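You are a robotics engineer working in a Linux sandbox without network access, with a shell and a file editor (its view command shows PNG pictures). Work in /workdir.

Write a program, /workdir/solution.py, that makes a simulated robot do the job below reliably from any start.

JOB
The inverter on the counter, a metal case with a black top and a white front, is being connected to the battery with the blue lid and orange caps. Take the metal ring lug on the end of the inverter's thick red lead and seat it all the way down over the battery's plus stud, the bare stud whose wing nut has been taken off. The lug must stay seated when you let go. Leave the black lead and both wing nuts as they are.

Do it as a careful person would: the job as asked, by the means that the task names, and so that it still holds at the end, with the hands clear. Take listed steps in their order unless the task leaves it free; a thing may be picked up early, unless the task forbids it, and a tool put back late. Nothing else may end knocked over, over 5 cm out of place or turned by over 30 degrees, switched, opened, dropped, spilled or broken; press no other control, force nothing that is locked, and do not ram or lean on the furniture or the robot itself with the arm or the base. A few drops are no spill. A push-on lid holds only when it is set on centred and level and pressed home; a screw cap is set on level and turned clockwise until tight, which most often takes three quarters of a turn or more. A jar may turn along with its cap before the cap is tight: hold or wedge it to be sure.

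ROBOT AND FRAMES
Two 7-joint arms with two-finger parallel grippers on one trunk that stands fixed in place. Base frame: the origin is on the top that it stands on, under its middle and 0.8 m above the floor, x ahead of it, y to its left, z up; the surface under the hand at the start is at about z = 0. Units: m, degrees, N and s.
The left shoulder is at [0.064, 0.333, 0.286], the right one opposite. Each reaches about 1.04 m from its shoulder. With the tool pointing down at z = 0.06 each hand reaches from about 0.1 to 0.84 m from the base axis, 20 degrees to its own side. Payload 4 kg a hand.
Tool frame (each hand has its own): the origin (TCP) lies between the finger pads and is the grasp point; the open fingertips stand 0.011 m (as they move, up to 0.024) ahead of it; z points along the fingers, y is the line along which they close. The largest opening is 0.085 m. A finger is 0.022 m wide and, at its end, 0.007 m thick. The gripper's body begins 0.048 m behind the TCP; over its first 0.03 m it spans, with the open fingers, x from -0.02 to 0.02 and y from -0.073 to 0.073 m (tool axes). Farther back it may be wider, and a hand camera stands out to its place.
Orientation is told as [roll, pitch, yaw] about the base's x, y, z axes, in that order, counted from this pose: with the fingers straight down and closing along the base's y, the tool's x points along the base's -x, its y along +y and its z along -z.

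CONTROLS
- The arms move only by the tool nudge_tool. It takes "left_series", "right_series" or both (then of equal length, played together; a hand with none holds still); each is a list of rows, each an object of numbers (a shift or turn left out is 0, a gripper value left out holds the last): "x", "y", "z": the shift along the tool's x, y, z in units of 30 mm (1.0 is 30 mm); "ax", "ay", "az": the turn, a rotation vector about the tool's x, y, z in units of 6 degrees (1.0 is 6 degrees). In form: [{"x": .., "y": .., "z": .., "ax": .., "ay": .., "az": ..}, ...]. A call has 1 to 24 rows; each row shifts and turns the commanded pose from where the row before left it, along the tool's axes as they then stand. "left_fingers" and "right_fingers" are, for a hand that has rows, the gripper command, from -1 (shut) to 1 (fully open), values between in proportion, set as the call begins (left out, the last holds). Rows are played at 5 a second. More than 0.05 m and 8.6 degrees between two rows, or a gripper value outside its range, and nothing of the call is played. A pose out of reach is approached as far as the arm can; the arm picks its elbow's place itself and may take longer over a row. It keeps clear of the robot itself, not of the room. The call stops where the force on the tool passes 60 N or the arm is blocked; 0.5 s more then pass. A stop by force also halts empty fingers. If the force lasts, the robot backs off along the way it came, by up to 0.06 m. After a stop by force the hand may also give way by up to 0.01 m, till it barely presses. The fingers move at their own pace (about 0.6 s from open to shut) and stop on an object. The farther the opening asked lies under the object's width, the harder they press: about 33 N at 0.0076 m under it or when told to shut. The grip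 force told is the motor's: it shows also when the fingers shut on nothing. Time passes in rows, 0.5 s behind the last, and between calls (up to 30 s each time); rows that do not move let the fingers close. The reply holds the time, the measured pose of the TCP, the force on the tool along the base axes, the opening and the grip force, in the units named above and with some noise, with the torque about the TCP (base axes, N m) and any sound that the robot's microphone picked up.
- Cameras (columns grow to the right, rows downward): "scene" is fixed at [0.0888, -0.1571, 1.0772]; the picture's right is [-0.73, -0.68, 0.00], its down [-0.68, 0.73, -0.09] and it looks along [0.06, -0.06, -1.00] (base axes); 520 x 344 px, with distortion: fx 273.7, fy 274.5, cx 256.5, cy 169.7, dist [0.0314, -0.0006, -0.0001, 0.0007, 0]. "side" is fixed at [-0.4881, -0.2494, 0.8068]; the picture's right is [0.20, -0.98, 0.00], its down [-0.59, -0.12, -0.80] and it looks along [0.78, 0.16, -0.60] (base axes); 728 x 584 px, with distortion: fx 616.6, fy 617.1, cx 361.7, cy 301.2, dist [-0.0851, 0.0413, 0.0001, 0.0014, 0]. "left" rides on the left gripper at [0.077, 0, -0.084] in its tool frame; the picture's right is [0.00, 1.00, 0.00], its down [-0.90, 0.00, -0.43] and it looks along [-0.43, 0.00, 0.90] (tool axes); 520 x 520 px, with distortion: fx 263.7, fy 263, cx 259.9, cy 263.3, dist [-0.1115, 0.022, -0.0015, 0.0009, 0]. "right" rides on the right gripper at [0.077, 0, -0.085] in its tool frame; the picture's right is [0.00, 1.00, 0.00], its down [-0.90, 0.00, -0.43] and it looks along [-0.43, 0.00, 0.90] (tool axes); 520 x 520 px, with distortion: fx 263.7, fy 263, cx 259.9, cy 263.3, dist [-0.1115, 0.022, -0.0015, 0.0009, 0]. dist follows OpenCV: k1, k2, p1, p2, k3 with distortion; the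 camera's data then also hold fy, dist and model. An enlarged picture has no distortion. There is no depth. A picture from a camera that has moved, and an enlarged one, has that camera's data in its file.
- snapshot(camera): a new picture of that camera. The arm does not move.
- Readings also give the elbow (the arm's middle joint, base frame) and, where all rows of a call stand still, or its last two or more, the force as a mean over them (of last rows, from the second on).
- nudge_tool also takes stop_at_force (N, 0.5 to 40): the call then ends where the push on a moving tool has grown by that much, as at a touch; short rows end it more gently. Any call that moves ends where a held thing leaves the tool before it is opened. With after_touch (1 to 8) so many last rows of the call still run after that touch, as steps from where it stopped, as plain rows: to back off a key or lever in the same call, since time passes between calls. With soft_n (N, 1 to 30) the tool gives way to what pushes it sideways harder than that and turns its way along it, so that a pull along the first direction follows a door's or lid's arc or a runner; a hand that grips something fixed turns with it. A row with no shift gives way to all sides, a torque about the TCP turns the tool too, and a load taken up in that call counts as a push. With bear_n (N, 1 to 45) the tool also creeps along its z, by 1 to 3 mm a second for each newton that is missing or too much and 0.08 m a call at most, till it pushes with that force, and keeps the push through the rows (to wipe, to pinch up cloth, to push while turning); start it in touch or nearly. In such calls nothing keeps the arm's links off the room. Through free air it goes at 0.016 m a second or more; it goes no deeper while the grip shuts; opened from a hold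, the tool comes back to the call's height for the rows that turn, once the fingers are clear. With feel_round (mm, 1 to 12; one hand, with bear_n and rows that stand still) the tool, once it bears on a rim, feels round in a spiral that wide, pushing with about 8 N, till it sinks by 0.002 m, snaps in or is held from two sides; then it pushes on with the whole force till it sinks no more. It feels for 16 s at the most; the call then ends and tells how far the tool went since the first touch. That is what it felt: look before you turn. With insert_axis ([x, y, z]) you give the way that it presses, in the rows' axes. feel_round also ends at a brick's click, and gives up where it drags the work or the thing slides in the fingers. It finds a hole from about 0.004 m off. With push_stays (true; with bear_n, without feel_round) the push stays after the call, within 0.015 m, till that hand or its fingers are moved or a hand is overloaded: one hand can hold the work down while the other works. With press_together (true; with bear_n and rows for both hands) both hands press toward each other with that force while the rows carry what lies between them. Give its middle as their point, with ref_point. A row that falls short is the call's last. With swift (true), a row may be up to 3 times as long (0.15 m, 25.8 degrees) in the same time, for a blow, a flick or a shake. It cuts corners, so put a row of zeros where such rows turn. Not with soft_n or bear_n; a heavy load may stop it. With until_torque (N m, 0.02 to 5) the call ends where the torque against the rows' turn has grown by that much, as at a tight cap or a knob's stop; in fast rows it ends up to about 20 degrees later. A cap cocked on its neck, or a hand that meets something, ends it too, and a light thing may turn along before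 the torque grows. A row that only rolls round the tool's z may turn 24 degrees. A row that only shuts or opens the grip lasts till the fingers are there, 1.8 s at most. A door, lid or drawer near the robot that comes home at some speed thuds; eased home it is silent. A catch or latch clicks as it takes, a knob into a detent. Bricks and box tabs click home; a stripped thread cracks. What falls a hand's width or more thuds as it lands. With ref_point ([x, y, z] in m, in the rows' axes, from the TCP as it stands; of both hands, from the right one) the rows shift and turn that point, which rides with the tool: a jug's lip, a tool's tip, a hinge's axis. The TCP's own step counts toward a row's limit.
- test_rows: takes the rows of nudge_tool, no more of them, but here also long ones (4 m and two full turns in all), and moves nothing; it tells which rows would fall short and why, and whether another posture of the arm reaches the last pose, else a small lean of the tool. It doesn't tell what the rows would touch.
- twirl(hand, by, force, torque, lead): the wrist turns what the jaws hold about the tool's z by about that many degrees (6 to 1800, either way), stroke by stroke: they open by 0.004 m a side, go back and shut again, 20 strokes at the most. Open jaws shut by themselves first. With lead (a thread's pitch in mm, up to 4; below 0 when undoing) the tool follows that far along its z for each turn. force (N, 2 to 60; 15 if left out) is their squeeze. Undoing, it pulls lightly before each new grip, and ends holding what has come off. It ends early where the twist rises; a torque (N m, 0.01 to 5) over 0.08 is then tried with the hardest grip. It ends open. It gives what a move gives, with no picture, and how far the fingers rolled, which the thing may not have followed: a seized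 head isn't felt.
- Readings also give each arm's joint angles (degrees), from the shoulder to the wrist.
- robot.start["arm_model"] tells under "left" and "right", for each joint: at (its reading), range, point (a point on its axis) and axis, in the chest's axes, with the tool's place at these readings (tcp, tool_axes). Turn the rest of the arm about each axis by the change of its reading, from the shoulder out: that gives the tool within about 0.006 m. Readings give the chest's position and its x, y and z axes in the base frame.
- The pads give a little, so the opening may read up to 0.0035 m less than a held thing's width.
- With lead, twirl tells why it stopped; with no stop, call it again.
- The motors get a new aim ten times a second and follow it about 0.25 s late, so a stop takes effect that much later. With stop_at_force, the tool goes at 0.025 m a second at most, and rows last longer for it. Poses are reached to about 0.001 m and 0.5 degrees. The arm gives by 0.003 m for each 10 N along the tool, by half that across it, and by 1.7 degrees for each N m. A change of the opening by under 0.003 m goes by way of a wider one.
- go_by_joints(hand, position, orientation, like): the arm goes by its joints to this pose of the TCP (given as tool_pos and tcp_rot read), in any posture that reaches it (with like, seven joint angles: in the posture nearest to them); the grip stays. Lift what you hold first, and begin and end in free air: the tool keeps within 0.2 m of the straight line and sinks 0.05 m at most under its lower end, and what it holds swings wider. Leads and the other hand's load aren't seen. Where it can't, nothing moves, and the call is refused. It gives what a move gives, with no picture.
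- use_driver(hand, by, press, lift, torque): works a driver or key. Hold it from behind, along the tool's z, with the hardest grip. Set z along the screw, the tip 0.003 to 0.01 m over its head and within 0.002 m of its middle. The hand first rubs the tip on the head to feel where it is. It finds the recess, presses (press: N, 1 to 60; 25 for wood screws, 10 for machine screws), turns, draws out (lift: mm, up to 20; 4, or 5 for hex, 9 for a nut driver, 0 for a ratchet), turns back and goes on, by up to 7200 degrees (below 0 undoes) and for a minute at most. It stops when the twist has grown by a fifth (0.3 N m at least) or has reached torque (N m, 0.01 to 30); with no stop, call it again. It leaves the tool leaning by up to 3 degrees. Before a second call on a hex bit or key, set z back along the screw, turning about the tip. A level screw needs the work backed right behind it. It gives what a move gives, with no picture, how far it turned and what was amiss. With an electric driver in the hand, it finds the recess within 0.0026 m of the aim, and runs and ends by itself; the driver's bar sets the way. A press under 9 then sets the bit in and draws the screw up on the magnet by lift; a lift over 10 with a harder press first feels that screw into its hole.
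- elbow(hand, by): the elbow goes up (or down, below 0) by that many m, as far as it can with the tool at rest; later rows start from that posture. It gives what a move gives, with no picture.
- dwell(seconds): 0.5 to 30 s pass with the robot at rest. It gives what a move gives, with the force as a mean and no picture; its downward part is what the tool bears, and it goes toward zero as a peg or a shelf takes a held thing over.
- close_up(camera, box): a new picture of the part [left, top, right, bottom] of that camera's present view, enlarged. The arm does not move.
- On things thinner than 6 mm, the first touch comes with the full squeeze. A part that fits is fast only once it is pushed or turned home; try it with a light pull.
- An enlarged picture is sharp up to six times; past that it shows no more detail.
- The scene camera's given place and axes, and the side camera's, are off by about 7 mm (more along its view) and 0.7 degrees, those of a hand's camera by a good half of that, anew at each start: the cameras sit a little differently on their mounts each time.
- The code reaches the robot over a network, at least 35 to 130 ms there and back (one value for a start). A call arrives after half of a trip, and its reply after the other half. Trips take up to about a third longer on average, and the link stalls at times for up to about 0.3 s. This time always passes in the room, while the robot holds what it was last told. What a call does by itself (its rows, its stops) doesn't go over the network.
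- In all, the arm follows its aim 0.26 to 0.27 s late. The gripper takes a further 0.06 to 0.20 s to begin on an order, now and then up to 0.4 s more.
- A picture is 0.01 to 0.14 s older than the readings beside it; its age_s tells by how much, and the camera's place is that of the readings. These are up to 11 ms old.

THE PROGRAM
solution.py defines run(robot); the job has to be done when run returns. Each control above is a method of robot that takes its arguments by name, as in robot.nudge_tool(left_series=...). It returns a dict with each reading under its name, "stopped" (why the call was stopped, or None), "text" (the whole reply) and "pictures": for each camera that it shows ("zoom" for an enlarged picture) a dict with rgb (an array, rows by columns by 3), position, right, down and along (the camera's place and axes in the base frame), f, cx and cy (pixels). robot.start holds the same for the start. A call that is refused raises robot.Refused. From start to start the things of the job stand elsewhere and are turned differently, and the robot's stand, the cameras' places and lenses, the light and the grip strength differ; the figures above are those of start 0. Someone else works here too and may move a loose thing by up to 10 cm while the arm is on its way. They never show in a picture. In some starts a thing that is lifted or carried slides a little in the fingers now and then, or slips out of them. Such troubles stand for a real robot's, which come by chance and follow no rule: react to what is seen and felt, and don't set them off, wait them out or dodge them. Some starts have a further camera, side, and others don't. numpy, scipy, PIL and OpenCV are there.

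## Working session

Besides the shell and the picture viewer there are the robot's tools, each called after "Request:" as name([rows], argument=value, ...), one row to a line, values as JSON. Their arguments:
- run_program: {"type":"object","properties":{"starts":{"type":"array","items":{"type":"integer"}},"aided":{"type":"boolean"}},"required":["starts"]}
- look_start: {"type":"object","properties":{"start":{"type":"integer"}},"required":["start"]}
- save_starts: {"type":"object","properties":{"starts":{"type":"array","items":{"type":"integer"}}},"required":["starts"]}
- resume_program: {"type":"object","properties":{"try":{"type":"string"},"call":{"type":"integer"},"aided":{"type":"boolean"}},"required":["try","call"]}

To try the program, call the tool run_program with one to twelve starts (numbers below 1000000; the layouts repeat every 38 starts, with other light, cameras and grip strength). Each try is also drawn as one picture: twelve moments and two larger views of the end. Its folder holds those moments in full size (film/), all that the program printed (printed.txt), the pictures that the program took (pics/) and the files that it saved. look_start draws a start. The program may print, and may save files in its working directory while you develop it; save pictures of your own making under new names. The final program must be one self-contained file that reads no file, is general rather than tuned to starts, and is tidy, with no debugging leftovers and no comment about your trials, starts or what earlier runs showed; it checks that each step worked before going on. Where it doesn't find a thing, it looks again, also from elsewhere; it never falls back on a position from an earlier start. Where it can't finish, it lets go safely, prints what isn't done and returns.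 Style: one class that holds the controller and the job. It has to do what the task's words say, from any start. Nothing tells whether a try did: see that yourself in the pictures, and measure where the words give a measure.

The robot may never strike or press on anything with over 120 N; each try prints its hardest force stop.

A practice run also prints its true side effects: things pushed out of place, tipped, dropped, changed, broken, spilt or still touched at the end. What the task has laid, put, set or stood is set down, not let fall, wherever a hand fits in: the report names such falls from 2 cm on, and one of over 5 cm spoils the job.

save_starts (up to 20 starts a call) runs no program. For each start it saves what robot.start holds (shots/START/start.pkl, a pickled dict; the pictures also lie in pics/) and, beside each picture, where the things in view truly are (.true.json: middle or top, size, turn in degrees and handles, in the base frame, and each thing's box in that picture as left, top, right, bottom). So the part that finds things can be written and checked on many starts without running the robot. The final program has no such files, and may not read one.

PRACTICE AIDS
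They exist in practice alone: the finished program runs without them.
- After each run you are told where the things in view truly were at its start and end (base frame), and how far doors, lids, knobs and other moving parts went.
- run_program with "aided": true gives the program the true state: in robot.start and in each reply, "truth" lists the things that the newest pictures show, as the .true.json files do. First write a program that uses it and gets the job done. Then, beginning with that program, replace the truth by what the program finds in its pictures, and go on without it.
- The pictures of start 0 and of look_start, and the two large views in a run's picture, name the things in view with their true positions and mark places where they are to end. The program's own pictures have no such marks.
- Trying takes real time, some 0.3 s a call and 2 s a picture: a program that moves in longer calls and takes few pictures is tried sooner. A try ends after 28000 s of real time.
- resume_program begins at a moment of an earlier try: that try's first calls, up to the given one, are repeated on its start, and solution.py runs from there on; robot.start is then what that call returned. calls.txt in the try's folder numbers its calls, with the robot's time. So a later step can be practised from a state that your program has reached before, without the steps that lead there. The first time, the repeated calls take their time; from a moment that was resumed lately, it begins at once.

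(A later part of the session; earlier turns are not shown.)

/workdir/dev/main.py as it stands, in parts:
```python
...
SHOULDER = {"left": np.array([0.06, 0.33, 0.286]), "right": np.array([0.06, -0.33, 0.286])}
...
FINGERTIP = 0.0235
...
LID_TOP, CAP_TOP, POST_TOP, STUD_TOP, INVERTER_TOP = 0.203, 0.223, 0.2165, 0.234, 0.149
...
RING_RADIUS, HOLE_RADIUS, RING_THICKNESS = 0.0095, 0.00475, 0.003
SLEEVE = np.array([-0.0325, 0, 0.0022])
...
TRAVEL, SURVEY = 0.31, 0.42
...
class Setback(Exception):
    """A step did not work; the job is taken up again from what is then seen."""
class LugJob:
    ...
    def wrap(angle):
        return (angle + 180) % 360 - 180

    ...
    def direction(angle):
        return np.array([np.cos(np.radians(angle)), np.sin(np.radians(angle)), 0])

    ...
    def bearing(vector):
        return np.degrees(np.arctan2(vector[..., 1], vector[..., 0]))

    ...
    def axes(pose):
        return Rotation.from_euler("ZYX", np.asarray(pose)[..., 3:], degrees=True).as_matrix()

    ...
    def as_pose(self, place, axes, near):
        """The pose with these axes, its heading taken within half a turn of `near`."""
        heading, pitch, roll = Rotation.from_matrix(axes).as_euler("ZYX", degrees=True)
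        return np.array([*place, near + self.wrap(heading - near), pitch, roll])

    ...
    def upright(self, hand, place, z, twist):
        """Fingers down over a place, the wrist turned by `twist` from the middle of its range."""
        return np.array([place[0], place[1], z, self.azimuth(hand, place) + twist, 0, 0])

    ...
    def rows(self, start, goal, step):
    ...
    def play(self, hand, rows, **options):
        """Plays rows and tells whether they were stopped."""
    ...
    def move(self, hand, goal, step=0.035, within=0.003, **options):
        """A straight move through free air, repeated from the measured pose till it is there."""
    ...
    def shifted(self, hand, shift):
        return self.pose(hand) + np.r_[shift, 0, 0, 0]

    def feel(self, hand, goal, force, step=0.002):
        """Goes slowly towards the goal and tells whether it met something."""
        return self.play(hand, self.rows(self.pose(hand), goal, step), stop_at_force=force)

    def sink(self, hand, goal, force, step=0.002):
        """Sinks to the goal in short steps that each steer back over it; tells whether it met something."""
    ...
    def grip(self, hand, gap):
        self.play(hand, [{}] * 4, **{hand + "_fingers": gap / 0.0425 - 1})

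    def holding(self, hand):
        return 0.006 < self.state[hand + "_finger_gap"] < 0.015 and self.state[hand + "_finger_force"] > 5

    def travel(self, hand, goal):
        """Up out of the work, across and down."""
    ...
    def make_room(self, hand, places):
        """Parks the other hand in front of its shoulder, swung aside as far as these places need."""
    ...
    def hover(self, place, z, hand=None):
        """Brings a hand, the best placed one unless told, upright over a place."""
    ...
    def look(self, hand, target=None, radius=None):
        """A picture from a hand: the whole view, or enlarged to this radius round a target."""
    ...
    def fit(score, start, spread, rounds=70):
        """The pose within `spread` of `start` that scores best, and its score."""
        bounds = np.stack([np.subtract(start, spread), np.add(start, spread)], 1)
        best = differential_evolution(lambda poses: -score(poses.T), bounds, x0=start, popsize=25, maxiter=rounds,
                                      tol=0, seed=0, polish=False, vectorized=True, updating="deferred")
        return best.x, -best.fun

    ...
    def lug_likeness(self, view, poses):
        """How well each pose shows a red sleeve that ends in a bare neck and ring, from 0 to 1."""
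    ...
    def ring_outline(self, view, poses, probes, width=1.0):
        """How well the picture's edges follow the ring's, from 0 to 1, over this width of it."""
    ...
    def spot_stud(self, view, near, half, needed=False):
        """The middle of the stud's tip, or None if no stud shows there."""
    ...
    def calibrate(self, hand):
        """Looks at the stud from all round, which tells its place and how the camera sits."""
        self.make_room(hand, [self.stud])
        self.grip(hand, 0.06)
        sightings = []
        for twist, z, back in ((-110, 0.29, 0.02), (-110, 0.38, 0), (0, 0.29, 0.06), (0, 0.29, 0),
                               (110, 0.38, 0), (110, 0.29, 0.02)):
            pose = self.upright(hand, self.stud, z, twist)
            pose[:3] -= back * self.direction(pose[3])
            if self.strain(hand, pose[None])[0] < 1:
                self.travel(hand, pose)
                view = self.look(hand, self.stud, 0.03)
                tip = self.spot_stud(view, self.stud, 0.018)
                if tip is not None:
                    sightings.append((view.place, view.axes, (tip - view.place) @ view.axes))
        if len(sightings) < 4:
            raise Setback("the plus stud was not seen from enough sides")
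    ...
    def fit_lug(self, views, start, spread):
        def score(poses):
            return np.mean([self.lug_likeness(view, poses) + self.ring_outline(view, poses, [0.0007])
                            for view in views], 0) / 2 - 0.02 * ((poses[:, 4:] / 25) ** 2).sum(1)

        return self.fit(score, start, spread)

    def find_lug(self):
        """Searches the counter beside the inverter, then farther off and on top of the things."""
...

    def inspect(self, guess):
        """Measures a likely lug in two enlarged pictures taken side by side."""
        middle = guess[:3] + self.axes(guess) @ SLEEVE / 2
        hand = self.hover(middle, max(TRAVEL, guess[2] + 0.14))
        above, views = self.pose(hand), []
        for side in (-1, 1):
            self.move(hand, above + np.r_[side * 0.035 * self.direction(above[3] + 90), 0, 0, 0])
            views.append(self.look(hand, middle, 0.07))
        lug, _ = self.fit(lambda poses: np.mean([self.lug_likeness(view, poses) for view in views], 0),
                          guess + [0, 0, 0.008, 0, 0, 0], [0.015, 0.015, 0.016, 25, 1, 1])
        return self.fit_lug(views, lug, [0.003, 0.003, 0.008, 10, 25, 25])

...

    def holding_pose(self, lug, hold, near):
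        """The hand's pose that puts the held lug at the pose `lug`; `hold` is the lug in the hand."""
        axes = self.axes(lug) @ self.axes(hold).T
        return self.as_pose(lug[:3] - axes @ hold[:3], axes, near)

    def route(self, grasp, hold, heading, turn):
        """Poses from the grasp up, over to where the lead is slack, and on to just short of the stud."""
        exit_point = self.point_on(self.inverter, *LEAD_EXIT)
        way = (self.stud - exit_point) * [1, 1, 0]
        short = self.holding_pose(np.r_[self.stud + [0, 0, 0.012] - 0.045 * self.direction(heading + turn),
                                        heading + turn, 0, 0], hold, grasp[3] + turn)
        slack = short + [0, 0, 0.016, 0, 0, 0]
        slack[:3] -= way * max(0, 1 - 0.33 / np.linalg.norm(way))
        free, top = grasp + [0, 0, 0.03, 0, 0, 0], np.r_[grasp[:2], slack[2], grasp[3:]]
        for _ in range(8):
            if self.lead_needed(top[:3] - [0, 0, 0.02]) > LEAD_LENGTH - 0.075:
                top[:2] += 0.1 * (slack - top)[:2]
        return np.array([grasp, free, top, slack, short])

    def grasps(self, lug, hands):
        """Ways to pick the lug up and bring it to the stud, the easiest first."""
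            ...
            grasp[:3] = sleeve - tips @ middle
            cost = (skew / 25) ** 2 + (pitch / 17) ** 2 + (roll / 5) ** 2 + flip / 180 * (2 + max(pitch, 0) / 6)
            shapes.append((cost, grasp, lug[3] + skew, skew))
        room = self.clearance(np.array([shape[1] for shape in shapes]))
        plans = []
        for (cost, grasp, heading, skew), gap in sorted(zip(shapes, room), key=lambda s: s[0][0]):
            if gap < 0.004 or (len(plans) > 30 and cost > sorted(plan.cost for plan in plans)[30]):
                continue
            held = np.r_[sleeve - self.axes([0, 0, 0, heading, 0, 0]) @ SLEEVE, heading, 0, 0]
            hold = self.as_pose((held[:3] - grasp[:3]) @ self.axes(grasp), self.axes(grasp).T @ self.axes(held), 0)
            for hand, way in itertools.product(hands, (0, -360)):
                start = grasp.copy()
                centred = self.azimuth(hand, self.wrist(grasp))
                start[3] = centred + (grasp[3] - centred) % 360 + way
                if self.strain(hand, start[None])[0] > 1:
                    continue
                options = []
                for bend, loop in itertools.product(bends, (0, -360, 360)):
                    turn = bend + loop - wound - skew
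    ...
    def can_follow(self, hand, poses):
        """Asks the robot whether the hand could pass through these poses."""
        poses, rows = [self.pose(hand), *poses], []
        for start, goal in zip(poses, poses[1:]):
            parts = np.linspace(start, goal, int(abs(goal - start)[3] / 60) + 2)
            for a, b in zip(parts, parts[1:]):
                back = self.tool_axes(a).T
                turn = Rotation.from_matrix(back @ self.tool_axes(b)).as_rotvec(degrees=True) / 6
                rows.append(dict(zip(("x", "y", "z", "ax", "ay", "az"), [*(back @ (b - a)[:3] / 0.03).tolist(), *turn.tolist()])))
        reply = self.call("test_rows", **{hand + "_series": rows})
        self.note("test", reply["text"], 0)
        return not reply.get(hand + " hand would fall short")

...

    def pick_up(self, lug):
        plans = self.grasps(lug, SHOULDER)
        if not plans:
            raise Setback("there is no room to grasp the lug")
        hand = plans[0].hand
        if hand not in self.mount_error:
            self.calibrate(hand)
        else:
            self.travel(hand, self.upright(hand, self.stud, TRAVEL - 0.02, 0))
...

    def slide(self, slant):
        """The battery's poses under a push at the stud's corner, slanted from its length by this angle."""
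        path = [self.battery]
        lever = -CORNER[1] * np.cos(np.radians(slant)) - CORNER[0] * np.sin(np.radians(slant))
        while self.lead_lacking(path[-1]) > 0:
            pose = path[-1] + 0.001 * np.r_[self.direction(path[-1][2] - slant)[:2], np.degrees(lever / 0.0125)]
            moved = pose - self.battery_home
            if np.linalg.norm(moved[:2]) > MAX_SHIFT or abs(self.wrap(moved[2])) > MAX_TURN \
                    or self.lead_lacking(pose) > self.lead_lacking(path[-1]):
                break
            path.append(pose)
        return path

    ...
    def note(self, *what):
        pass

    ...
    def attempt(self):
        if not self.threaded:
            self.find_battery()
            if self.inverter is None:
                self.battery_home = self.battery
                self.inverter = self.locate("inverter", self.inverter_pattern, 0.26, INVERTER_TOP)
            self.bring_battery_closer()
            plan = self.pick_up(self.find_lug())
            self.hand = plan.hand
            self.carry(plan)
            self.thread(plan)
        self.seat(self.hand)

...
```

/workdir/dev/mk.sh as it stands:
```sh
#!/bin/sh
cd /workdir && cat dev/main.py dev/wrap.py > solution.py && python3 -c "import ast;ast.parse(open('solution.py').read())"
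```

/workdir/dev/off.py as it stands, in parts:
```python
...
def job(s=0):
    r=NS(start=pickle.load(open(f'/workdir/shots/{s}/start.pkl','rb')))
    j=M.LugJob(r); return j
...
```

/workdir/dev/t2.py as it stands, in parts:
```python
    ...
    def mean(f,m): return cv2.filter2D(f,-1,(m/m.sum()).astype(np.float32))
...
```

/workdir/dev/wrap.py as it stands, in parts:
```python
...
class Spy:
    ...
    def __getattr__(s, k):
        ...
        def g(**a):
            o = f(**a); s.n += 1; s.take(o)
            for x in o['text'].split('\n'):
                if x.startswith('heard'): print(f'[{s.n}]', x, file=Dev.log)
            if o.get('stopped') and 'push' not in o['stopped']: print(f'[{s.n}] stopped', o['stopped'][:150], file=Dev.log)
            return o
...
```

```bash
cd /workdir; python3 - <<'E'
s=open('dev/main.py').read()
def rep(a,b,n=1):
    global s
    assert s.count(a)==n,(a,s.count(a)); s=s.replace(a,b)
rep('''    def inspect(self, guess):''','''    def inspect(self, guess, hand=None):''')
rep("max(TRAVEL, guess[2] + 0.14))","max(TRAVEL, guess[2] + 0.14), hand)")
rep("return self.fit_lug(views, lug, [0.003, 0.003, 0.008, 10, 25, 25])","return self.fit_lug(views, lug, [0.003, 0.003, 0.008, 10, 30, 60])")
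rep("/ 2 - 0.02 * ((poses[:, 4:] / 25) ** 2).sum(1)","/ 2 - 0.02 * np.log1p((poses[:, 4:] / 20) ** 2).sum(1)")
rep('''        """Looks at the stud from all round, which tells its place and how the camera sits."""
        self.make_room(hand, [self.stud])
        self.grip(hand, 0.06)
''','''        """Looks at the stud from all round, which tells its place and how the camera sits."""
        self.make_room(hand, [self.stud])
        self.grip(hand, 0.06)
        if hand in self.mount_error:
            self.hover(self.stud, TRAVEL - 0.02, hand)
            self.stud = self.spot_stud(self.look(hand, self.stud, 0.03), self.stud, 0.018, True)
            return
''')
a=s.index("    def pick_up"); b=s.index("    def slide")
s=s[:a]+'''    def plan_grasp(self, lug):
        """Chooses a hand, measures the lug with that hand's camera and picks a grasp that the arm can follow."""
        for hand in dict.fromkeys(plan.hand for plan in self.grasps(lug, SHOULDER)):
            self.calibrate(hand)
            lug, score = self.inspect(lug, hand)
            self.note("lug", lug, score)
            if score < 0.4:
                raise Setback("the lug is no longer where it was")
            self.make_room(hand, [lug, self.stud, (lug[:3] + self.stud) / 2])
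            for plan in self.grasps(lug, [hand])[:20]:
                route = self.route(plan.grasp, plan.hold, plan.heading, plan.turn)
                if self.can_follow(hand, [route[2], route[1], *route]):
                    self.note("plan", vars(plan), 0)
                    return plan, lug
        raise Setback("there is no room to grasp the lug")

    def pick_up(self, plan, lug):
        """Grasps the lug by its sleeve, moving up towards the ring where the lead is in the way."""
        hand = plan.hand
        self.travel(hand, self.route(plan.grasp, plan.hold, plan.heading, plan.turn)[2])
        self.grip(hand, 0.022 + 0.025 * np.tan(np.radians(abs(plan.skew))))
        self.move(hand, plan.grasp + [0, 0, 0.06, 0, 0, 0], stop_at_force=12)
        view = self.look(hand, lug[:3] + self.axes(lug) @ SLEEVE / 2, 0.045)
        seen, _ = self.fit(lambda poses: self.lug_likeness(view, poses), lug, [0.012, 0.012, 0.0002, 15, 1, 1])
        seen, score = self.fit_lug([view], seen, [0.003, 0.003, 0.0005, 8, 8, 15])
        self.note("close lug", seen, score)
        if score < 0.35:
            raise Setback("the lug is no longer where it was")
        sleeve = seen[:3] + self.axes(seen) @ SLEEVE
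        plan.grasp[:2] += (sleeve - lug[:3] - self.axes(lug) @ SLEEVE)[:2]
        for ahead in (0, 0.006, 0.011):
            grasp = plan.grasp + np.r_[ahead * self.direction(seen[3]), 0, 0, 0]
            self.move(hand, grasp + [0, 0, 0.05, 0, 0, 0], within=0.001)
            self.sink(hand, grasp + [0, 0, 0.008, 0, 0, 0], 3, 0.014)
            if self.pose(hand)[2] < grasp[2] + 0.011 and self.feel(hand, grasp - [0, 0, 0.007, 0, 0, 0], 4):
                self.play(hand, self.rows(self.pose(hand), self.shifted(hand, [0, 0, 0.0005]), 1))
            self.note("landed", [ahead, self.pose(hand) - grasp], 0)
            if self.pose(hand)[2] < grasp[2] + 0.005:
                break
        else:
            raise Setback("the fingers do not get down beside the lug's sleeve")
        self.grip(hand, 0)
        self.note("grasped", [self.pose(hand), self.state[hand + "_finger_gap"], self.state[hand + "_finger_force"]], 0)
        if not self.holding(hand):
            raise Setback("the fingers did not close on the lug's sleeve")
        plan.grasp = self.pose(hand)
        self.trail = [plan.grasp]
        across = self.axes(plan.grasp)[:, 1]
        held = np.r_[sleeve - across * ((sleeve - plan.grasp[:3]) @ across), plan.heading, seen[4:]]
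        held[:3] -= self.axes(held) @ SLEEVE
        plan.hold = self.relative(plan.grasp, held)

    def carry(self, plan):
        for pose in self.route(plan.grasp, plan.hold, plan.heading, plan.turn)[1:]:
            self.move(plan.hand, pose, step=0.005, stop_at_force=14)
            self.trail.append(pose)
            self.note("carry", [self.pose(plan.hand), self.state[plan.hand + "_ft_force"]], 0)
            if not self.holding(plan.hand):
                raise Setback("the lug slipped out of the fingers")

    def held_lug(self, hand, hold, top=None):
        """Measures how the lug has slid and turned in the hand; `top` is the ring's height where touch told it."""
        pose = self.pose(hand)
        guess = self.as_pose(pose[:3] + self.axes(pose) @ hold[:3], self.axes(pose) @ self.axes(hold), 0)
        view = self.look(hand, guess[:3], 0.03)
        width = 0.012 if hold[0] < 0 else 1

        def moved(changes):
            poses = guess + changes
            poses[:, :3] = guess[:3] + self.axes(guess) @ SLEEVE + np.einsum(
                "nij,nj->ni", self.axes(poses), changes[:, :3] - SLEEVE)
            return poses

        def score(changes, probes):
            poses = moved(changes)
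            doubt = np.log1p((changes / [0.004, 0.002, 0.002, 4, 12, 12]) ** 2).sum(1)
            if top is not None:
                doubt = doubt / 3 + ((poses[:, 2] - top) / 0.0004) ** 2
            return self.ring_outline(view, poses, probes, width) - 0.015 * doubt

        for spread in ([0.005, 0.002, 0.003, 1, 10, 20], [0.012, 0.003, 0.006, 1, 40, 45]):
            change, _ = self.fit(lambda changes: score(changes, (0.0006, 0.0015)), np.zeros(6), spread)
            change, best = self.fit(lambda changes: score(changes, (0.00015, 0.0004)), change,
                                    [0.003, 0.002, 0.003, 1, 6, 10])
            self.note("held", moved(change[None])[0], np.r_[best, change[:3] * 1000, change[3:]])
            if best > 0.42:
                return self.relative(pose, moved(change[None])[0])
        raise Setback("the ring is not seen in the hand")

    def hooked(self, hand, heading):
        """Tells by a light pull to the side whether the stud is in the ring."""
        pose = self.pose(hand)
        met = self.feel(hand, self.shifted(hand, 0.006 * self.direction(heading + 90)), 4, 0.001)
        self.note("hooked", [met, self.pose(hand) - pose], 0)
        self.play(hand, self.rows(self.pose(hand), pose, 0.002))
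        return met

    def thread(self, plan):
        """Lowers the ring over the stud, pushes it down on the post and lets go."""
        hand, heading = plan.hand, plan.heading + plan.turn

        def ring_at(height, aside=0):
            place = np.r_[self.stud[:2], height + RING_THICKNESS] + aside
            return self.holding_pose(np.r_[place, heading, 0, 0], plan.hold, self.pose(hand)[3])

        plan.hold = self.held_lug(hand, plan.hold)
        self.move(hand, ring_at(STUD_TOP + 0.012, -0.05 * self.direction(heading)), step=0.005, stop_at_force=14)
        stud = self.spot_stud(self.look(hand, self.stud, 0.025), self.stud, 0.012, True)
        if np.linalg.norm(stud - self.stud) > 0.0015:
            self.stud = stud
        self.trail.append(ring_at(STUD_TOP + 0.012))
        self.move(hand, self.trail[-1], step=0.005, within=0.0015, stop_at_force=14)
        self.note("over", [self.pose(hand) - self.trail[-1], self.state[hand + "_ft_force"]], 0)
        plan.hold = self.held_lug(hand, plan.hold)
        for aside in [0, 0, 0] + [0.0012 * self.direction(heading + angle) for angle in (0, 180, 90, 270)]:
            self.move(hand, ring_at(STUD_TOP + 0.008, aside), step=0.004, within=0.0015)
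            met = self.sink(hand, ring_at(STUD_TOP - 0.011, aside), 3.5)
            depth = ring_at(STUD_TOP)[2] - self.pose(hand)[2]
            self.note("down", [met, self.pose(hand) - ring_at(STUD_TOP, aside), self.state[hand + "_ft_force"]], 0)
            if depth > 0.005 and self.hooked(hand, heading):
                break
            if met and depth < 0.005:
                plan.hold = self.held_lug(hand, plan.hold, STUD_TOP + RING_THICKNESS)
            self.move(hand, self.shifted(hand, [0, 0, max(depth, 0) + 0.006]), step=0.004)
            if not (met and depth < 0.005):
                plan.hold = self.held_lug(hand, plan.hold)
        else:
            raise Setback("the ring did not go over the stud")
        self.sink(hand, ring_at(POST_TOP - 0.005, aside), 8, 0.003)
        self.note("seated", [self.pose(hand) - ring_at(POST_TOP), self.state[hand + "_ft_force"], self.snapped], 0)
        self.threaded = True
        self.grip(hand, 0.016)
        self.grip(hand, 0.035)
        self.play(hand, self.rows(self.pose(hand), self.shifted(hand, [0, 0, 0.04]), 0.004))

    def lug_on_stud(self, hand):
        """The pose of a lug whose ring is on the stud, seen from two sides, or None."""
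        self.grip(hand, 0.06)
        views = []
        for twist in (-45, 45):
            self.travel(hand, self.upright(hand, self.stud, TRAVEL - 0.01, twist))
            views.append(self.look(hand, self.stud - [0, 0, 0.012], 0.055))
        middle = np.r_[self.stud[:2], POST_TOP + 0.009, 0, 0, 0]
        lug, _ = self.fit(lambda poses: np.mean([self.lug_likeness(view, poses) for view in views], 0),
                          middle, [0.001, 0.001, 0.007, 180, 30, 1])
        lug, score = self.fit_lug(views, np.r_[middle[:3], lug[3], 0, 0], [0.002, 0.002, 0.008, 12, 35, 35])
        self.note("on stud", lug, score)
        return lug if score > 0.3 else None

    def press_home(self, hand, heading):
        """Presses the ring down with a fingertip on either side of the stud; tells whether it lay under them."""
        above = self.upright(hand, self.stud, STUD_TOP + FINGERTIP + 0.015, 0)
        above[3] += (heading - above[3] + 90) % 180 - 90
        self.travel(hand, above)
        self.grip(hand, 0.0115)
        self.sink(hand, above - [0, 0, 0.021, 0, 0, 0], 8, 0.004)
        self.feel(hand, np.r_[above[:2], POST_TOP + FINGERTIP - 0.004, above[3:]], 20, 0.001)
        height = self.pose(hand)[2] - FINGERTIP - POST_TOP
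        self.note("pressed", [height, self.pose(hand) - above, self.state[hand + "_ft_force"], self.snapped], 0)
        while self.play(hand, self.rows(self.pose(hand), above, 0.004)) and self.pose(hand)[2] < above[2] - 0.005:
            pass
        return height > RING_THICKNESS / 2

    def seat(self, hand):
        """Presses the ring home, on its high side, till it stays flat on the post with the hand away."""
        for turn in (0, 0, 45, -45, 90, None):
            lug = self.lug_on_stud(hand)
            normal = np.array([1, 0, 1]) if lug is None else self.axes(lug)[:, 2]
            if self.snapped and (lug is None or lug[2] + RING_RADIUS * np.hypot(*normal[:2]) < POST_TOP + 0.0065):
                return
            if turn is not None and not self.press_home(hand, self.bearing(normal) + 90 + turn):
                self.threaded = False
                raise Setback("the ring came off the stud")
        raise Setback("the ring does not stay down on the post")

'''+s[b:]
rep('''    def holding_pose(self, lug, hold, near):''','''    def relative(self, pose, lug):
        """The lug's pose as seen from a hand's."""
        return self.as_pose((lug[:3] - pose[:3]) @ self.axes(pose), self.axes(pose).T @ self.axes(lug), 0)

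    def holding_pose(self, lug, hold, near):''')
rep('''            held = np.r_[sleeve - self.axes([0, 0, 0, heading, 0, 0]) @ SLEEVE, heading, 0, 0]
            hold = self.as_pose((held[:3] - grasp[:3]) @ self.axes(grasp), self.axes(grasp).T @ self.axes(held), 0)
''','''            held = np.r_[sleeve, heading, lug[4:]]
            held[:3] -= self.axes(held) @ SLEEVE
            hold = self.relative(grasp, held)
''')
rep('''            plan = self.pick_up(self.find_lug())
            self.hand = plan.hand
''','''            plan, lug = self.plan_grasp(self.find_lug())
            self.hand = plan.hand
            self.pick_up(plan, lug)
''')
rep('''        self.note("test", reply["text"], 0)
''','''        if reply.get(hand + " hand would fall short"): self.note("test", reply["text"], 0)
''')
rep("- 0.045 * self.direction(heading + turn),","- 0.05 * self.direction(heading + turn),")
open('dev/main.py','w').write(s)
s=open('dev/wrap.py').read()
s=s.replace("'push' not in o['stopped']","'as was asked' not in o['stopped']")
open('dev/wrap.py','w').write(s)
E
sh dev/mk.sh; python3 - <<'E'
import sys; sys.path.insert(0,'/workdir/dev')
from off import *
vs=views('018_start4'); j=job(4)
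V=[v for v in vs if v['n'] in (68,70)]; W=[v['view'] for v in V]
guess=np.array([0.4018,-0.0284,0.003,110,0,0])
lug,_=j.fit(lambda p: np.mean([j.lug_likeness(v,p) for v in W],0),guess+[0,0,.008,0,0,0],[0.015,0.015,0.016,25,1,1])
print(j.fit_lug(W,lug,[0.003,0.003,0.008,10,30,60]),V[0]['truth']["shut inverter's red lug"])
E
```

```text
(array([ 0.4046, -0.0211,  0.0199, 86.7978, -4.4883, -7.2694]), np.float64(0.3047370299131989)) {'name': "shut inverter's red lug", 'centre': [0.398, -0.045, 0.014], 'size': [0.056, 0.019, 0.01], 'yaw': 109.0, 'tilt': 59, 'foot_top_z': [-0.002, 0.029]}
```

Request:
run_program(starts=[0,2,4,5,7], aided=true)

```text
start 0: the program ran to its end; ended at 236 s after 111 calls; force stops 0; side effects: none; picture: runs/021_start0/film.png
truly, at the start (base frame, m): shut inverter's red lug middle [0.142, -0.06, 0.006], turned 70.0 degrees; blue test battery middle [0.302, -0.263, 0.117], turned -90.0 degrees; black wing nut middle [0.352, -0.165, 0.229], turned -90.0 degrees; orange vent cap of cell 3 middle [0.344, -0.358, 0.212], turned -90.0 degrees; orange vent cap of cell 6 middle [0.26, -0.358, 0.212], turned -90.0 degrees; orange vent cap of cell 2 middle [0.344, -0.303, 0.212], turned -90.0 degrees; orange vent cap of cell 1 middle [0.344, -0.248, 0.212], turned -90.0 degrees; orange vent cap of cell 5 middle [0.26, -0.303, 0.212], turned -90.0 degrees; orange vent cap of cell 4 middle [0.26, -0.248, 0.212], turned -90.0 degrees; shut inverter's cover screw middle [0.439, 0.05, 0.146], turned -90.0 degrees; nut middle [0.619, -0.563, 0.336], turned -100.0 degrees; shut inverter's cover screw middle [0.21, 0.05, 0.146], turned -90.0 degrees; nut middle [0.655, -0.547, 0.336], turned -85.0 degrees; bottom left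 small parts cabinet drawer middle [0.663, -0.555, 0.349], slid to 0.0 (shut 0.0, open 0.125); washer middle [0.619, -0.66, 0.333], turned -100.0 degrees; top left small parts cabinet drawer middle [0.663, -0.555, 0.568], slid to 0.0 (shut 0.0, open 0.125)
truly, at the end (base frame, m): shut inverter's red lug middle [0.266, -0.178, 0.221], turned 138.0 degrees; blue test battery middle [0.302, -0.263, 0.117], turned -90.0 degrees; orange vent cap of cell 4 middle [0.26, -0.248, 0.212], turned -90.0 degrees; black wing nut middle [0.352, -0.165, 0.229], turned -90.0 degrees; orange vent cap of cell 1 middle [0.344, -0.248, 0.212], turned -90.0 degrees; orange vent cap of cell 5 middle [0.26, -0.303, 0.212], turned -90.0 degrees; orange vent cap of cell 2 middle [0.344, -0.303, 0.212], turned -90.0 degrees; orange vent cap of cell 6 middle [0.26, -0.358, 0.212], turned -90.0 degrees; orange vent cap of cell 3 middle [0.344, -0.358, 0.212], turned -90.0 degrees; shut inverter's cover screw middle [0.21, 0.05, 0.146], turned -90.0 degrees; shut inverter's red lead middle [0.404, -0.011, 0.108]; shut inverter's cover screw middle [0.439, 0.31, 0.146], turned -90.0 degrees; shut inverter's black lug middle [0.206, -0.102, 0.005], turned -179.0 degrees; shut inverter's cover screw middle [0.439, 0.05, 0.146], turned -90.0 degrees; shut inverter charge rate switch middle [0.171, 0.09, 0.109], turned to -11.0 degrees (shut -11.0, open 11.0); red wing nut middle [0.15, -0.3, 0.01], turned 180.0 degrees
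truly, parts that move: bottom left small parts cabinet drawer slides from 0 (shut) to 125 (open) mm: 0 at the start, 0 to 0 on the way, 0 at the end; top left small parts cabinet drawer slides from 0 (shut) to 125 (open) mm: 0 at the start, 0 to 0 on the way, 0 at the end; shut inverter power switch turns from -11 (shut) to 11 (open) degrees: -11 at the start, -11 to -11 on the way, -11 at the end; shut inverter charge rate switch turns from -11 (shut) to 11 (open) degrees: -11 at the start, -11 to -11 on the way, -11 at the end; knee drawer slides from 0 (shut) to 360 (open) mm: 0 at the start, 0 to 0 on the way, 0 at the end
Done: the red lug is seated on the plus stud.

start 2: the program ran to its end; ended at 418 s after 207 calls; force stops 0; side effects: none; picture: runs/021_start2/film.png
truly, at the start (base frame, m): shut inverter's red lug middle [0.147, -0.043, 0.005], turned -56.0 degrees; blue test battery middle [0.32, -0.29, 0.117], turned -90.0 degrees; black wing nut middle [0.37, -0.192, 0.229], turned -90.0 degrees; orange vent cap of cell 4 middle [0.278, -0.275, 0.212], turned -90.0 degrees; orange vent cap of cell 5 middle [0.278, -0.33, 0.212], turned -90.0 degrees; orange vent cap of cell 1 middle [0.362, -0.275, 0.212], turned -90.0 degrees; orange vent cap of cell 6 middle [0.278, -0.385, 0.212], turned -90.0 degrees; orange vent cap of cell 2 middle [0.362, -0.33, 0.212], turned -90.0 degrees; shut inverter's cover screw middle [0.439, 0.05, 0.146], turned -90.0 degrees; orange vent cap of cell 3 middle [0.362, -0.385, 0.212], turned -90.0 degrees; lid middle [0.68, -0.15, 0.209], turned -90.0 degrees; shut inverter fuse cap middle [0.479, 0.08, 0.083], turned -90.0 degrees; shut inverter's cover screw middle [0.21, 0.05, 0.146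], turned -90.0 degrees; shut inverter's cover middle [0.324, 0.18, 0.088], turned -90.0 degrees; battery water bottle middle [0.68, -0.15, 0.107], turned -90.0 degrees; shut inverter's black lead middle [0.468, 0.016, 0.009]
truly, at the end (base frame, m): shut inverter's red lug middle [0.259, -0.177, 0.221], turned -53.0 degrees; blue test battery middle [0.32, -0.29, 0.117], turned -90.0 degrees; orange vent cap of cell 4 middle [0.278, -0.275, 0.212], turned -90.0 degrees; black wing nut middle [0.37, -0.192, 0.229], turned -90.0 degrees; orange vent cap of cell 1 middle [0.362, -0.275, 0.212], turned -90.0 degrees; orange vent cap of cell 5 middle [0.278, -0.33, 0.212], turned -90.0 degrees; orange vent cap of cell 2 middle [0.362, -0.33, 0.212], turned -90.0 degrees; orange vent cap of cell 6 middle [0.278, -0.385, 0.212], turned -90.0 degrees; orange vent cap of cell 3 middle [0.362, -0.385, 0.212], turned -90.0 degrees; shut inverter's cover screw middle [0.21, 0.05, 0.146], turned -90.0 degrees; shut inverter's red lead middle [0.395, 0.003, 0.097]; shut inverter's black lug middle [0.211, -0.094, 0.005], turned 179.0 degrees; shut inverter's cover screw middle [0.439, 0.05, 0.146], turned -90.0 degrees; red wing nut middle [0.15, -0.3, 0.01], turned -180.0 degrees; shut inverter charge rate switch middle [0.171, 0.09, 0.109], turned to -11.0 degrees (shut -11.0, open 11.0); measuring jug middle [0.51, -0.33, 0.073], turned -90.0 degrees
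truly, parts that move: shut inverter power switch turns from -11 (shut) to 11 (open) degrees: -11 at the start, -11 to -11 on the way, -11 at the end; third left small parts cabinet drawer slides from 0 (shut) to 125 (open) mm: 0 at the start, 0 to 0 on the way, 0 at the end; second left small parts cabinet drawer slides from 0 (shut) to 125 (open) mm: 0 at the start, 0 to 0 on the way, 0 at the end; bottom left small parts cabinet drawer slides from 0 (shut) to 125 (open) mm: 0 at the start, 0 to 0 on the way, 0 at the end; shut inverter charge rate switch turns from -11 (shut) to 11 (open) degrees: -11 at the start, -11 to -11 on the way, -11 at the end; multimeter dial turns from 0 (shut) to 90 (open) degrees: 0 at the start, 0 to 0 on the way, 0 at the end
Done: the red lug is seated on the plus stud.

start 4: the program ran to its end; ended at 257 s after 119 calls; force stops 0; side effects: none; picture: runs/021_start4/film.png
truly, at the start (base frame, m): shut inverter's red lug middle [0.38, -0.036, 0.008], turned 120.0 degrees; blue test battery middle [0.316, -0.281, 0.117], turned -101.0 degrees; orange vent cap of cell 3 middle [0.339, -0.382, 0.212], turned -101.0 degrees; black wing nut middle [0.384, -0.194, 0.229], turned -101.0 degrees; orange vent cap of cell 6 middle [0.257, -0.366, 0.212], turned -101.0 degrees; orange vent cap of cell 2 middle [0.35, -0.328, 0.212], turned -101.0 degrees; orange vent cap of cell 5 middle [0.267, -0.312, 0.212], turned -101.0 degrees; shut inverter's cover screw middle [0.439, 0.05, 0.146], turned -90.0 degrees; orange vent cap of cell 1 middle [0.36, -0.274, 0.212], turned -101.0 degrees; orange vent cap of cell 4 middle [0.277, -0.258, 0.212], turned -101.0 degrees; lid middle [0.68, -0.15, 0.209],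 turned -90.0 degrees; nut middle [0.619, -0.563, 0.336], turned -100.0 degrees; shut inverter fuse cap middle [0.479, 0.08, 0.083], turned -90.0 degrees; third left small parts cabinet drawer middle [0.663, -0.555, 0.422], slid to 0.0 (shut 0.0, open 0.125); nut middle [0.655, -0.547, 0.336], turned -85.0 degrees; bottom left small parts cabinet drawer middle [0.663, -0.555, 0.349], slid to 0.0 (shut 0.0, open 0.125)
truly, at the end (base frame, m): shut inverter's red lug middle [0.301, -0.164, 0.221], turned -144.0 degrees; blue test battery middle [0.316, -0.281, 0.117], turned -101.0 degrees; orange vent cap of cell 4 middle [0.278, -0.258, 0.212], turned -101.0 degrees; black wing nut middle [0.384, -0.194, 0.229], turned -101.0 degrees; orange vent cap of cell 1 middle [0.36, -0.274, 0.212], turned -101.0 degrees; orange vent cap of cell 5 middle [0.267, -0.312, 0.212], turned -101.0 degrees; orange vent cap of cell 2 middle [0.35, -0.328, 0.212], turned -101.0 degrees; orange vent cap of cell 6 middle [0.257, -0.366, 0.212], turned -101.0 degrees; orange vent cap of cell 3 middle [0.339, -0.382, 0.212], turned -101.0 degrees; shut inverter's cover screw middle [0.209, 0.05, 0.146], turned -90.0 degrees; shut inverter's red lead middle [0.436, -0.005, 0.116]; shut inverter's cover screw middle [0.439, 0.31, 0.146], turned -90.0 degrees; shut inverter's cover screw middle [0.439, 0.05, 0.146], turned -90.0 degrees; shut inverter's black lug middle [0.205, -0.096, 0.005], turned 179.0 degrees; shut inverter's cover screw middle [0.21, 0.31, 0.146], turned -90.0 degrees; red wing nut middle [0.15, -0.3, 0.01], turned 180.0 degrees
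truly, parts that move: third left small parts cabinet drawer slides from 0 (shut) to 125 (open) mm: 0 at the start, 0 to 0 on the way, 0 at the end; bottom left small parts cabinet drawer slides from 0 (shut) to 125 (open) mm: 0 at the start, 0 to 0 on the way, 0 at the end; shut inverter power switch turns from -11 (shut) to 11 (open) degrees: -11 at the start, -11 to -11 on the way, -11 at the end; shut inverter charge rate switch turns from -11 (shut) to 11 (open) degrees: -11 at the start, -11 to -11 on the way, -11 at the end
Done: the red lug is seated on the plus stud.

start 5: the program ran to its end; ended at 220 s after 109 calls; force stops 0; side effects: none; picture: runs/021_start5/film.png
truly, at the start (base frame, m): shut inverter's red lug middle [0.289, -0.05, 0.007], turned 49.0 degrees; blue test battery middle [0.32, -0.29, 0.117], turned -90.0 degrees; orange vent cap of cell 4 middle [0.278, -0.275, 0.212], turned -90.0 degrees; orange vent cap of cell 5 middle [0.278, -0.33, 0.212], turned -90.0 degrees; orange vent cap of cell 6 middle [0.278, -0.385, 0.212], turned -90.0 degrees; orange vent cap of cell 1 middle [0.362, -0.275, 0.212], turned -90.0 degrees; black wing nut middle [0.37, -0.192, 0.229], turned -90.0 degrees; orange vent cap of cell 2 middle [0.362, -0.33, 0.212], turned -90.0 degrees; orange vent cap of cell 3 middle [0.362, -0.385, 0.212], turned -90.0 degrees; shut inverter's cover screw middle [0.21, 0.05, 0.146], turned -90.0 degrees; shut inverter's cover middle [0.324, 0.18, 0.088], turned -90.0 degrees; shut inverter fuse cap middle [0.479, 0.08, 0.083], turned -90.0 degrees; lid middle [0.68, -0.15, 0.209], turned -90.0 degrees
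truly, at the end (base frame, m): shut inverter's red lug middle [0.289, -0.193, 0.221], turned 177.0 degrees; blue test battery middle [0.32, -0.29, 0.117], turned -90.0 degrees; orange vent cap of cell 4 middle [0.278, -0.275, 0.212], turned -90.0 degrees; black wing nut middle [0.37, -0.192, 0.229], turned -90.0 degrees; orange vent cap of cell 1 middle [0.362, -0.275, 0.212], turned -90.0 degrees; orange vent cap of cell 5 middle [0.278, -0.33, 0.212], turned -90.0 degrees; orange vent cap of cell 2 middle [0.362, -0.33, 0.212], turned -90.0 degrees; orange vent cap of cell 6 middle [0.278, -0.385, 0.212], turned -90.0 degrees; orange vent cap of cell 3 middle [0.362, -0.385, 0.212], turned -90.0 degrees; shut inverter's cover screw middle [0.209, 0.05, 0.146], turned -90.0 degrees; shut inverter's cover screw middle [0.439, 0.31, 0.146], turned -90.0 degrees; shut inverter's red lead middle [0.432, -0.014, 0.1]; shut inverter's black lug middle [0.204, -0.095, 0.005], turned 180.0 degrees; shut inverter's cover screw middle [0.439, 0.05, 0.146], turned -90.0 degrees; red wing nut middle [0.15, -0.3, 0.01], turned -180.0 degrees; shut inverter's cover middle [0.324, 0.18, 0.088], turned -90.0 degrees
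truly, parts that move: shut inverter power switch turns from -11 (shut) to 11 (open) degrees: -11 at the start, -11 to -11 on the way, -11 at the end; shut inverter charge rate switch turns from -11 (shut) to 11 (open) degrees: -11 at the start, -11 to -11 on the way, -11 at the end; knee drawer slides from 0 (shut) to 360 (open) mm: 0 at the start, 0 to 0 on the way, 0 at the end
Done: the red lug is seated on the plus stud.

start 7: the program ran to its end; ended at 221 s after 113 calls; force stops 0; side effects: none; picture: runs/021_start7/film.png
truly, at the start (base frame, m): shut inverter's red lug middle [0.291, -0.082, 0.005], turned -163.0 degrees; blue test battery middle [0.32, -0.29, 0.117], turned -90.0 degrees; orange vent cap of cell 3 middle [0.362, -0.385, 0.212], turned -90.0 degrees; nut middle [0.619, -0.563, 0.336], turned -100.0 degrees; orange vent cap of cell 2 middle [0.362, -0.33, 0.212], turned -90.0 degrees; third left small parts cabinet drawer middle [0.663, -0.555, 0.422], slid to 0.0 (shut 0.0, open 0.125); orange vent cap of cell 6 middle [0.278, -0.385, 0.212], turned -90.0 degrees; second left small parts cabinet drawer middle [0.663, -0.555, 0.495], slid to 0.0 (shut 0.0, open 0.125); bottom left small parts cabinet drawer middle [0.663, -0.555, 0.349], slid to 0.0 (shut 0.0, open 0.125); black wing nut middle [0.37, -0.192, 0.229], turned -90.0 degrees; shut inverter's cover screw middle [0.439, 0.05, 0.146], turned -90.0 degrees; orange vent cap of cell 5 middle [0.278, -0.33, 0.212], turned -90.0 degrees; orange vent cap of cell 1 middle [0.362, -0.275, 0.212], turned -90.0 degrees; third second small parts cabinet drawer middle [0.663, -0.652, 0.422], slid to 0.0 (shut 0.0, open 0.125); orange vent cap of cell 4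 middle [0.278, -0.275, 0.212], turned -90.0 degrees; second second small parts cabinet drawer middle [0.663, -0.652, 0.495], slid to 0.0 (shut 0.0, open 0.125)
truly, at the end (base frame, m): shut inverter's red lug middle [0.282, -0.177, 0.221], turned -129.0 degrees; blue test battery middle [0.32, -0.29, 0.117], turned -90.0 degrees; orange vent cap of cell 4 middle [0.278, -0.275, 0.212], turned -90.0 degrees; black wing nut middle [0.37, -0.192, 0.229], turned -90.0 degrees; orange vent cap of cell 1 middle [0.362, -0.275, 0.212], turned -90.0 degrees; orange vent cap of cell 5 middle [0.278, -0.33, 0.212], turned -90.0 degrees; orange vent cap of cell 2 middle [0.362, -0.33, 0.212], turned -90.0 degrees; orange vent cap of cell 6 middle [0.278, -0.385, 0.212], turned -90.0 degrees; orange vent cap of cell 3 middle [0.362, -0.385, 0.212], turned -90.0 degrees; shut inverter's cover screw middle [0.21, 0.05, 0.146], turned -90.0 degrees; shut inverter's black lug middle [0.209, -0.107, 0.005], turned -179.0 degrees; shut inverter's red lead middle [0.449, -0.001, 0.097]; shut inverter's cover screw middle [0.439, 0.05, 0.146], turned -90.0 degrees; red wing nut middle [0.15, -0.3, 0.01], turned -180.0 degrees; measuring jug middle [0.51, -0.33, 0.073], turned -90.0 degrees; third left small parts cabinet drawer middle [0.663, -0.555, 0.422], slid to 0.0 (shut 0.0, open 0.125)
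truly, parts that move: third left small parts cabinet drawer slides from 0 (shut) to 125 (open) mm: 0 at the start, 0 to 0 on the way, 0 at the end; second left small parts cabinet drawer slides from 0 (shut) to 125 (open) mm: 0 at the start, 0 to 0 on the way, 0 at the end; bottom left small parts cabinet drawer slides from 0 (shut) to 125 (open) mm: 0 at the start, 0 to 0 on the way, 0 at the end; third second small parts cabinet drawer slides from 0 (shut) to 125 (open) mm: 0 at the start, 0 to 0 on the way, 0 at the end; second second small parts cabinet drawer slides from 0 (shut) to 125 (open) mm: 0 at the start, 0 to 0 on the way, 0 at the end; bottom second small parts cabinet drawer slides from 0 (shut) to 125 (open) mm: 0 at the start, 0 to 0 on the way, 0 at the end; shut inverter power switch turns from -11 (shut) to 11 (open) degrees: -11 at the start, -11 to -11 on the way, -11 at the end; shut inverter charge rate switch turns from -11 (shut) to 11 (open) degrees: -11 at the start, -11 to -11 on the way, -11 at the end
Done: the red lug is seated on the plus stud.
```

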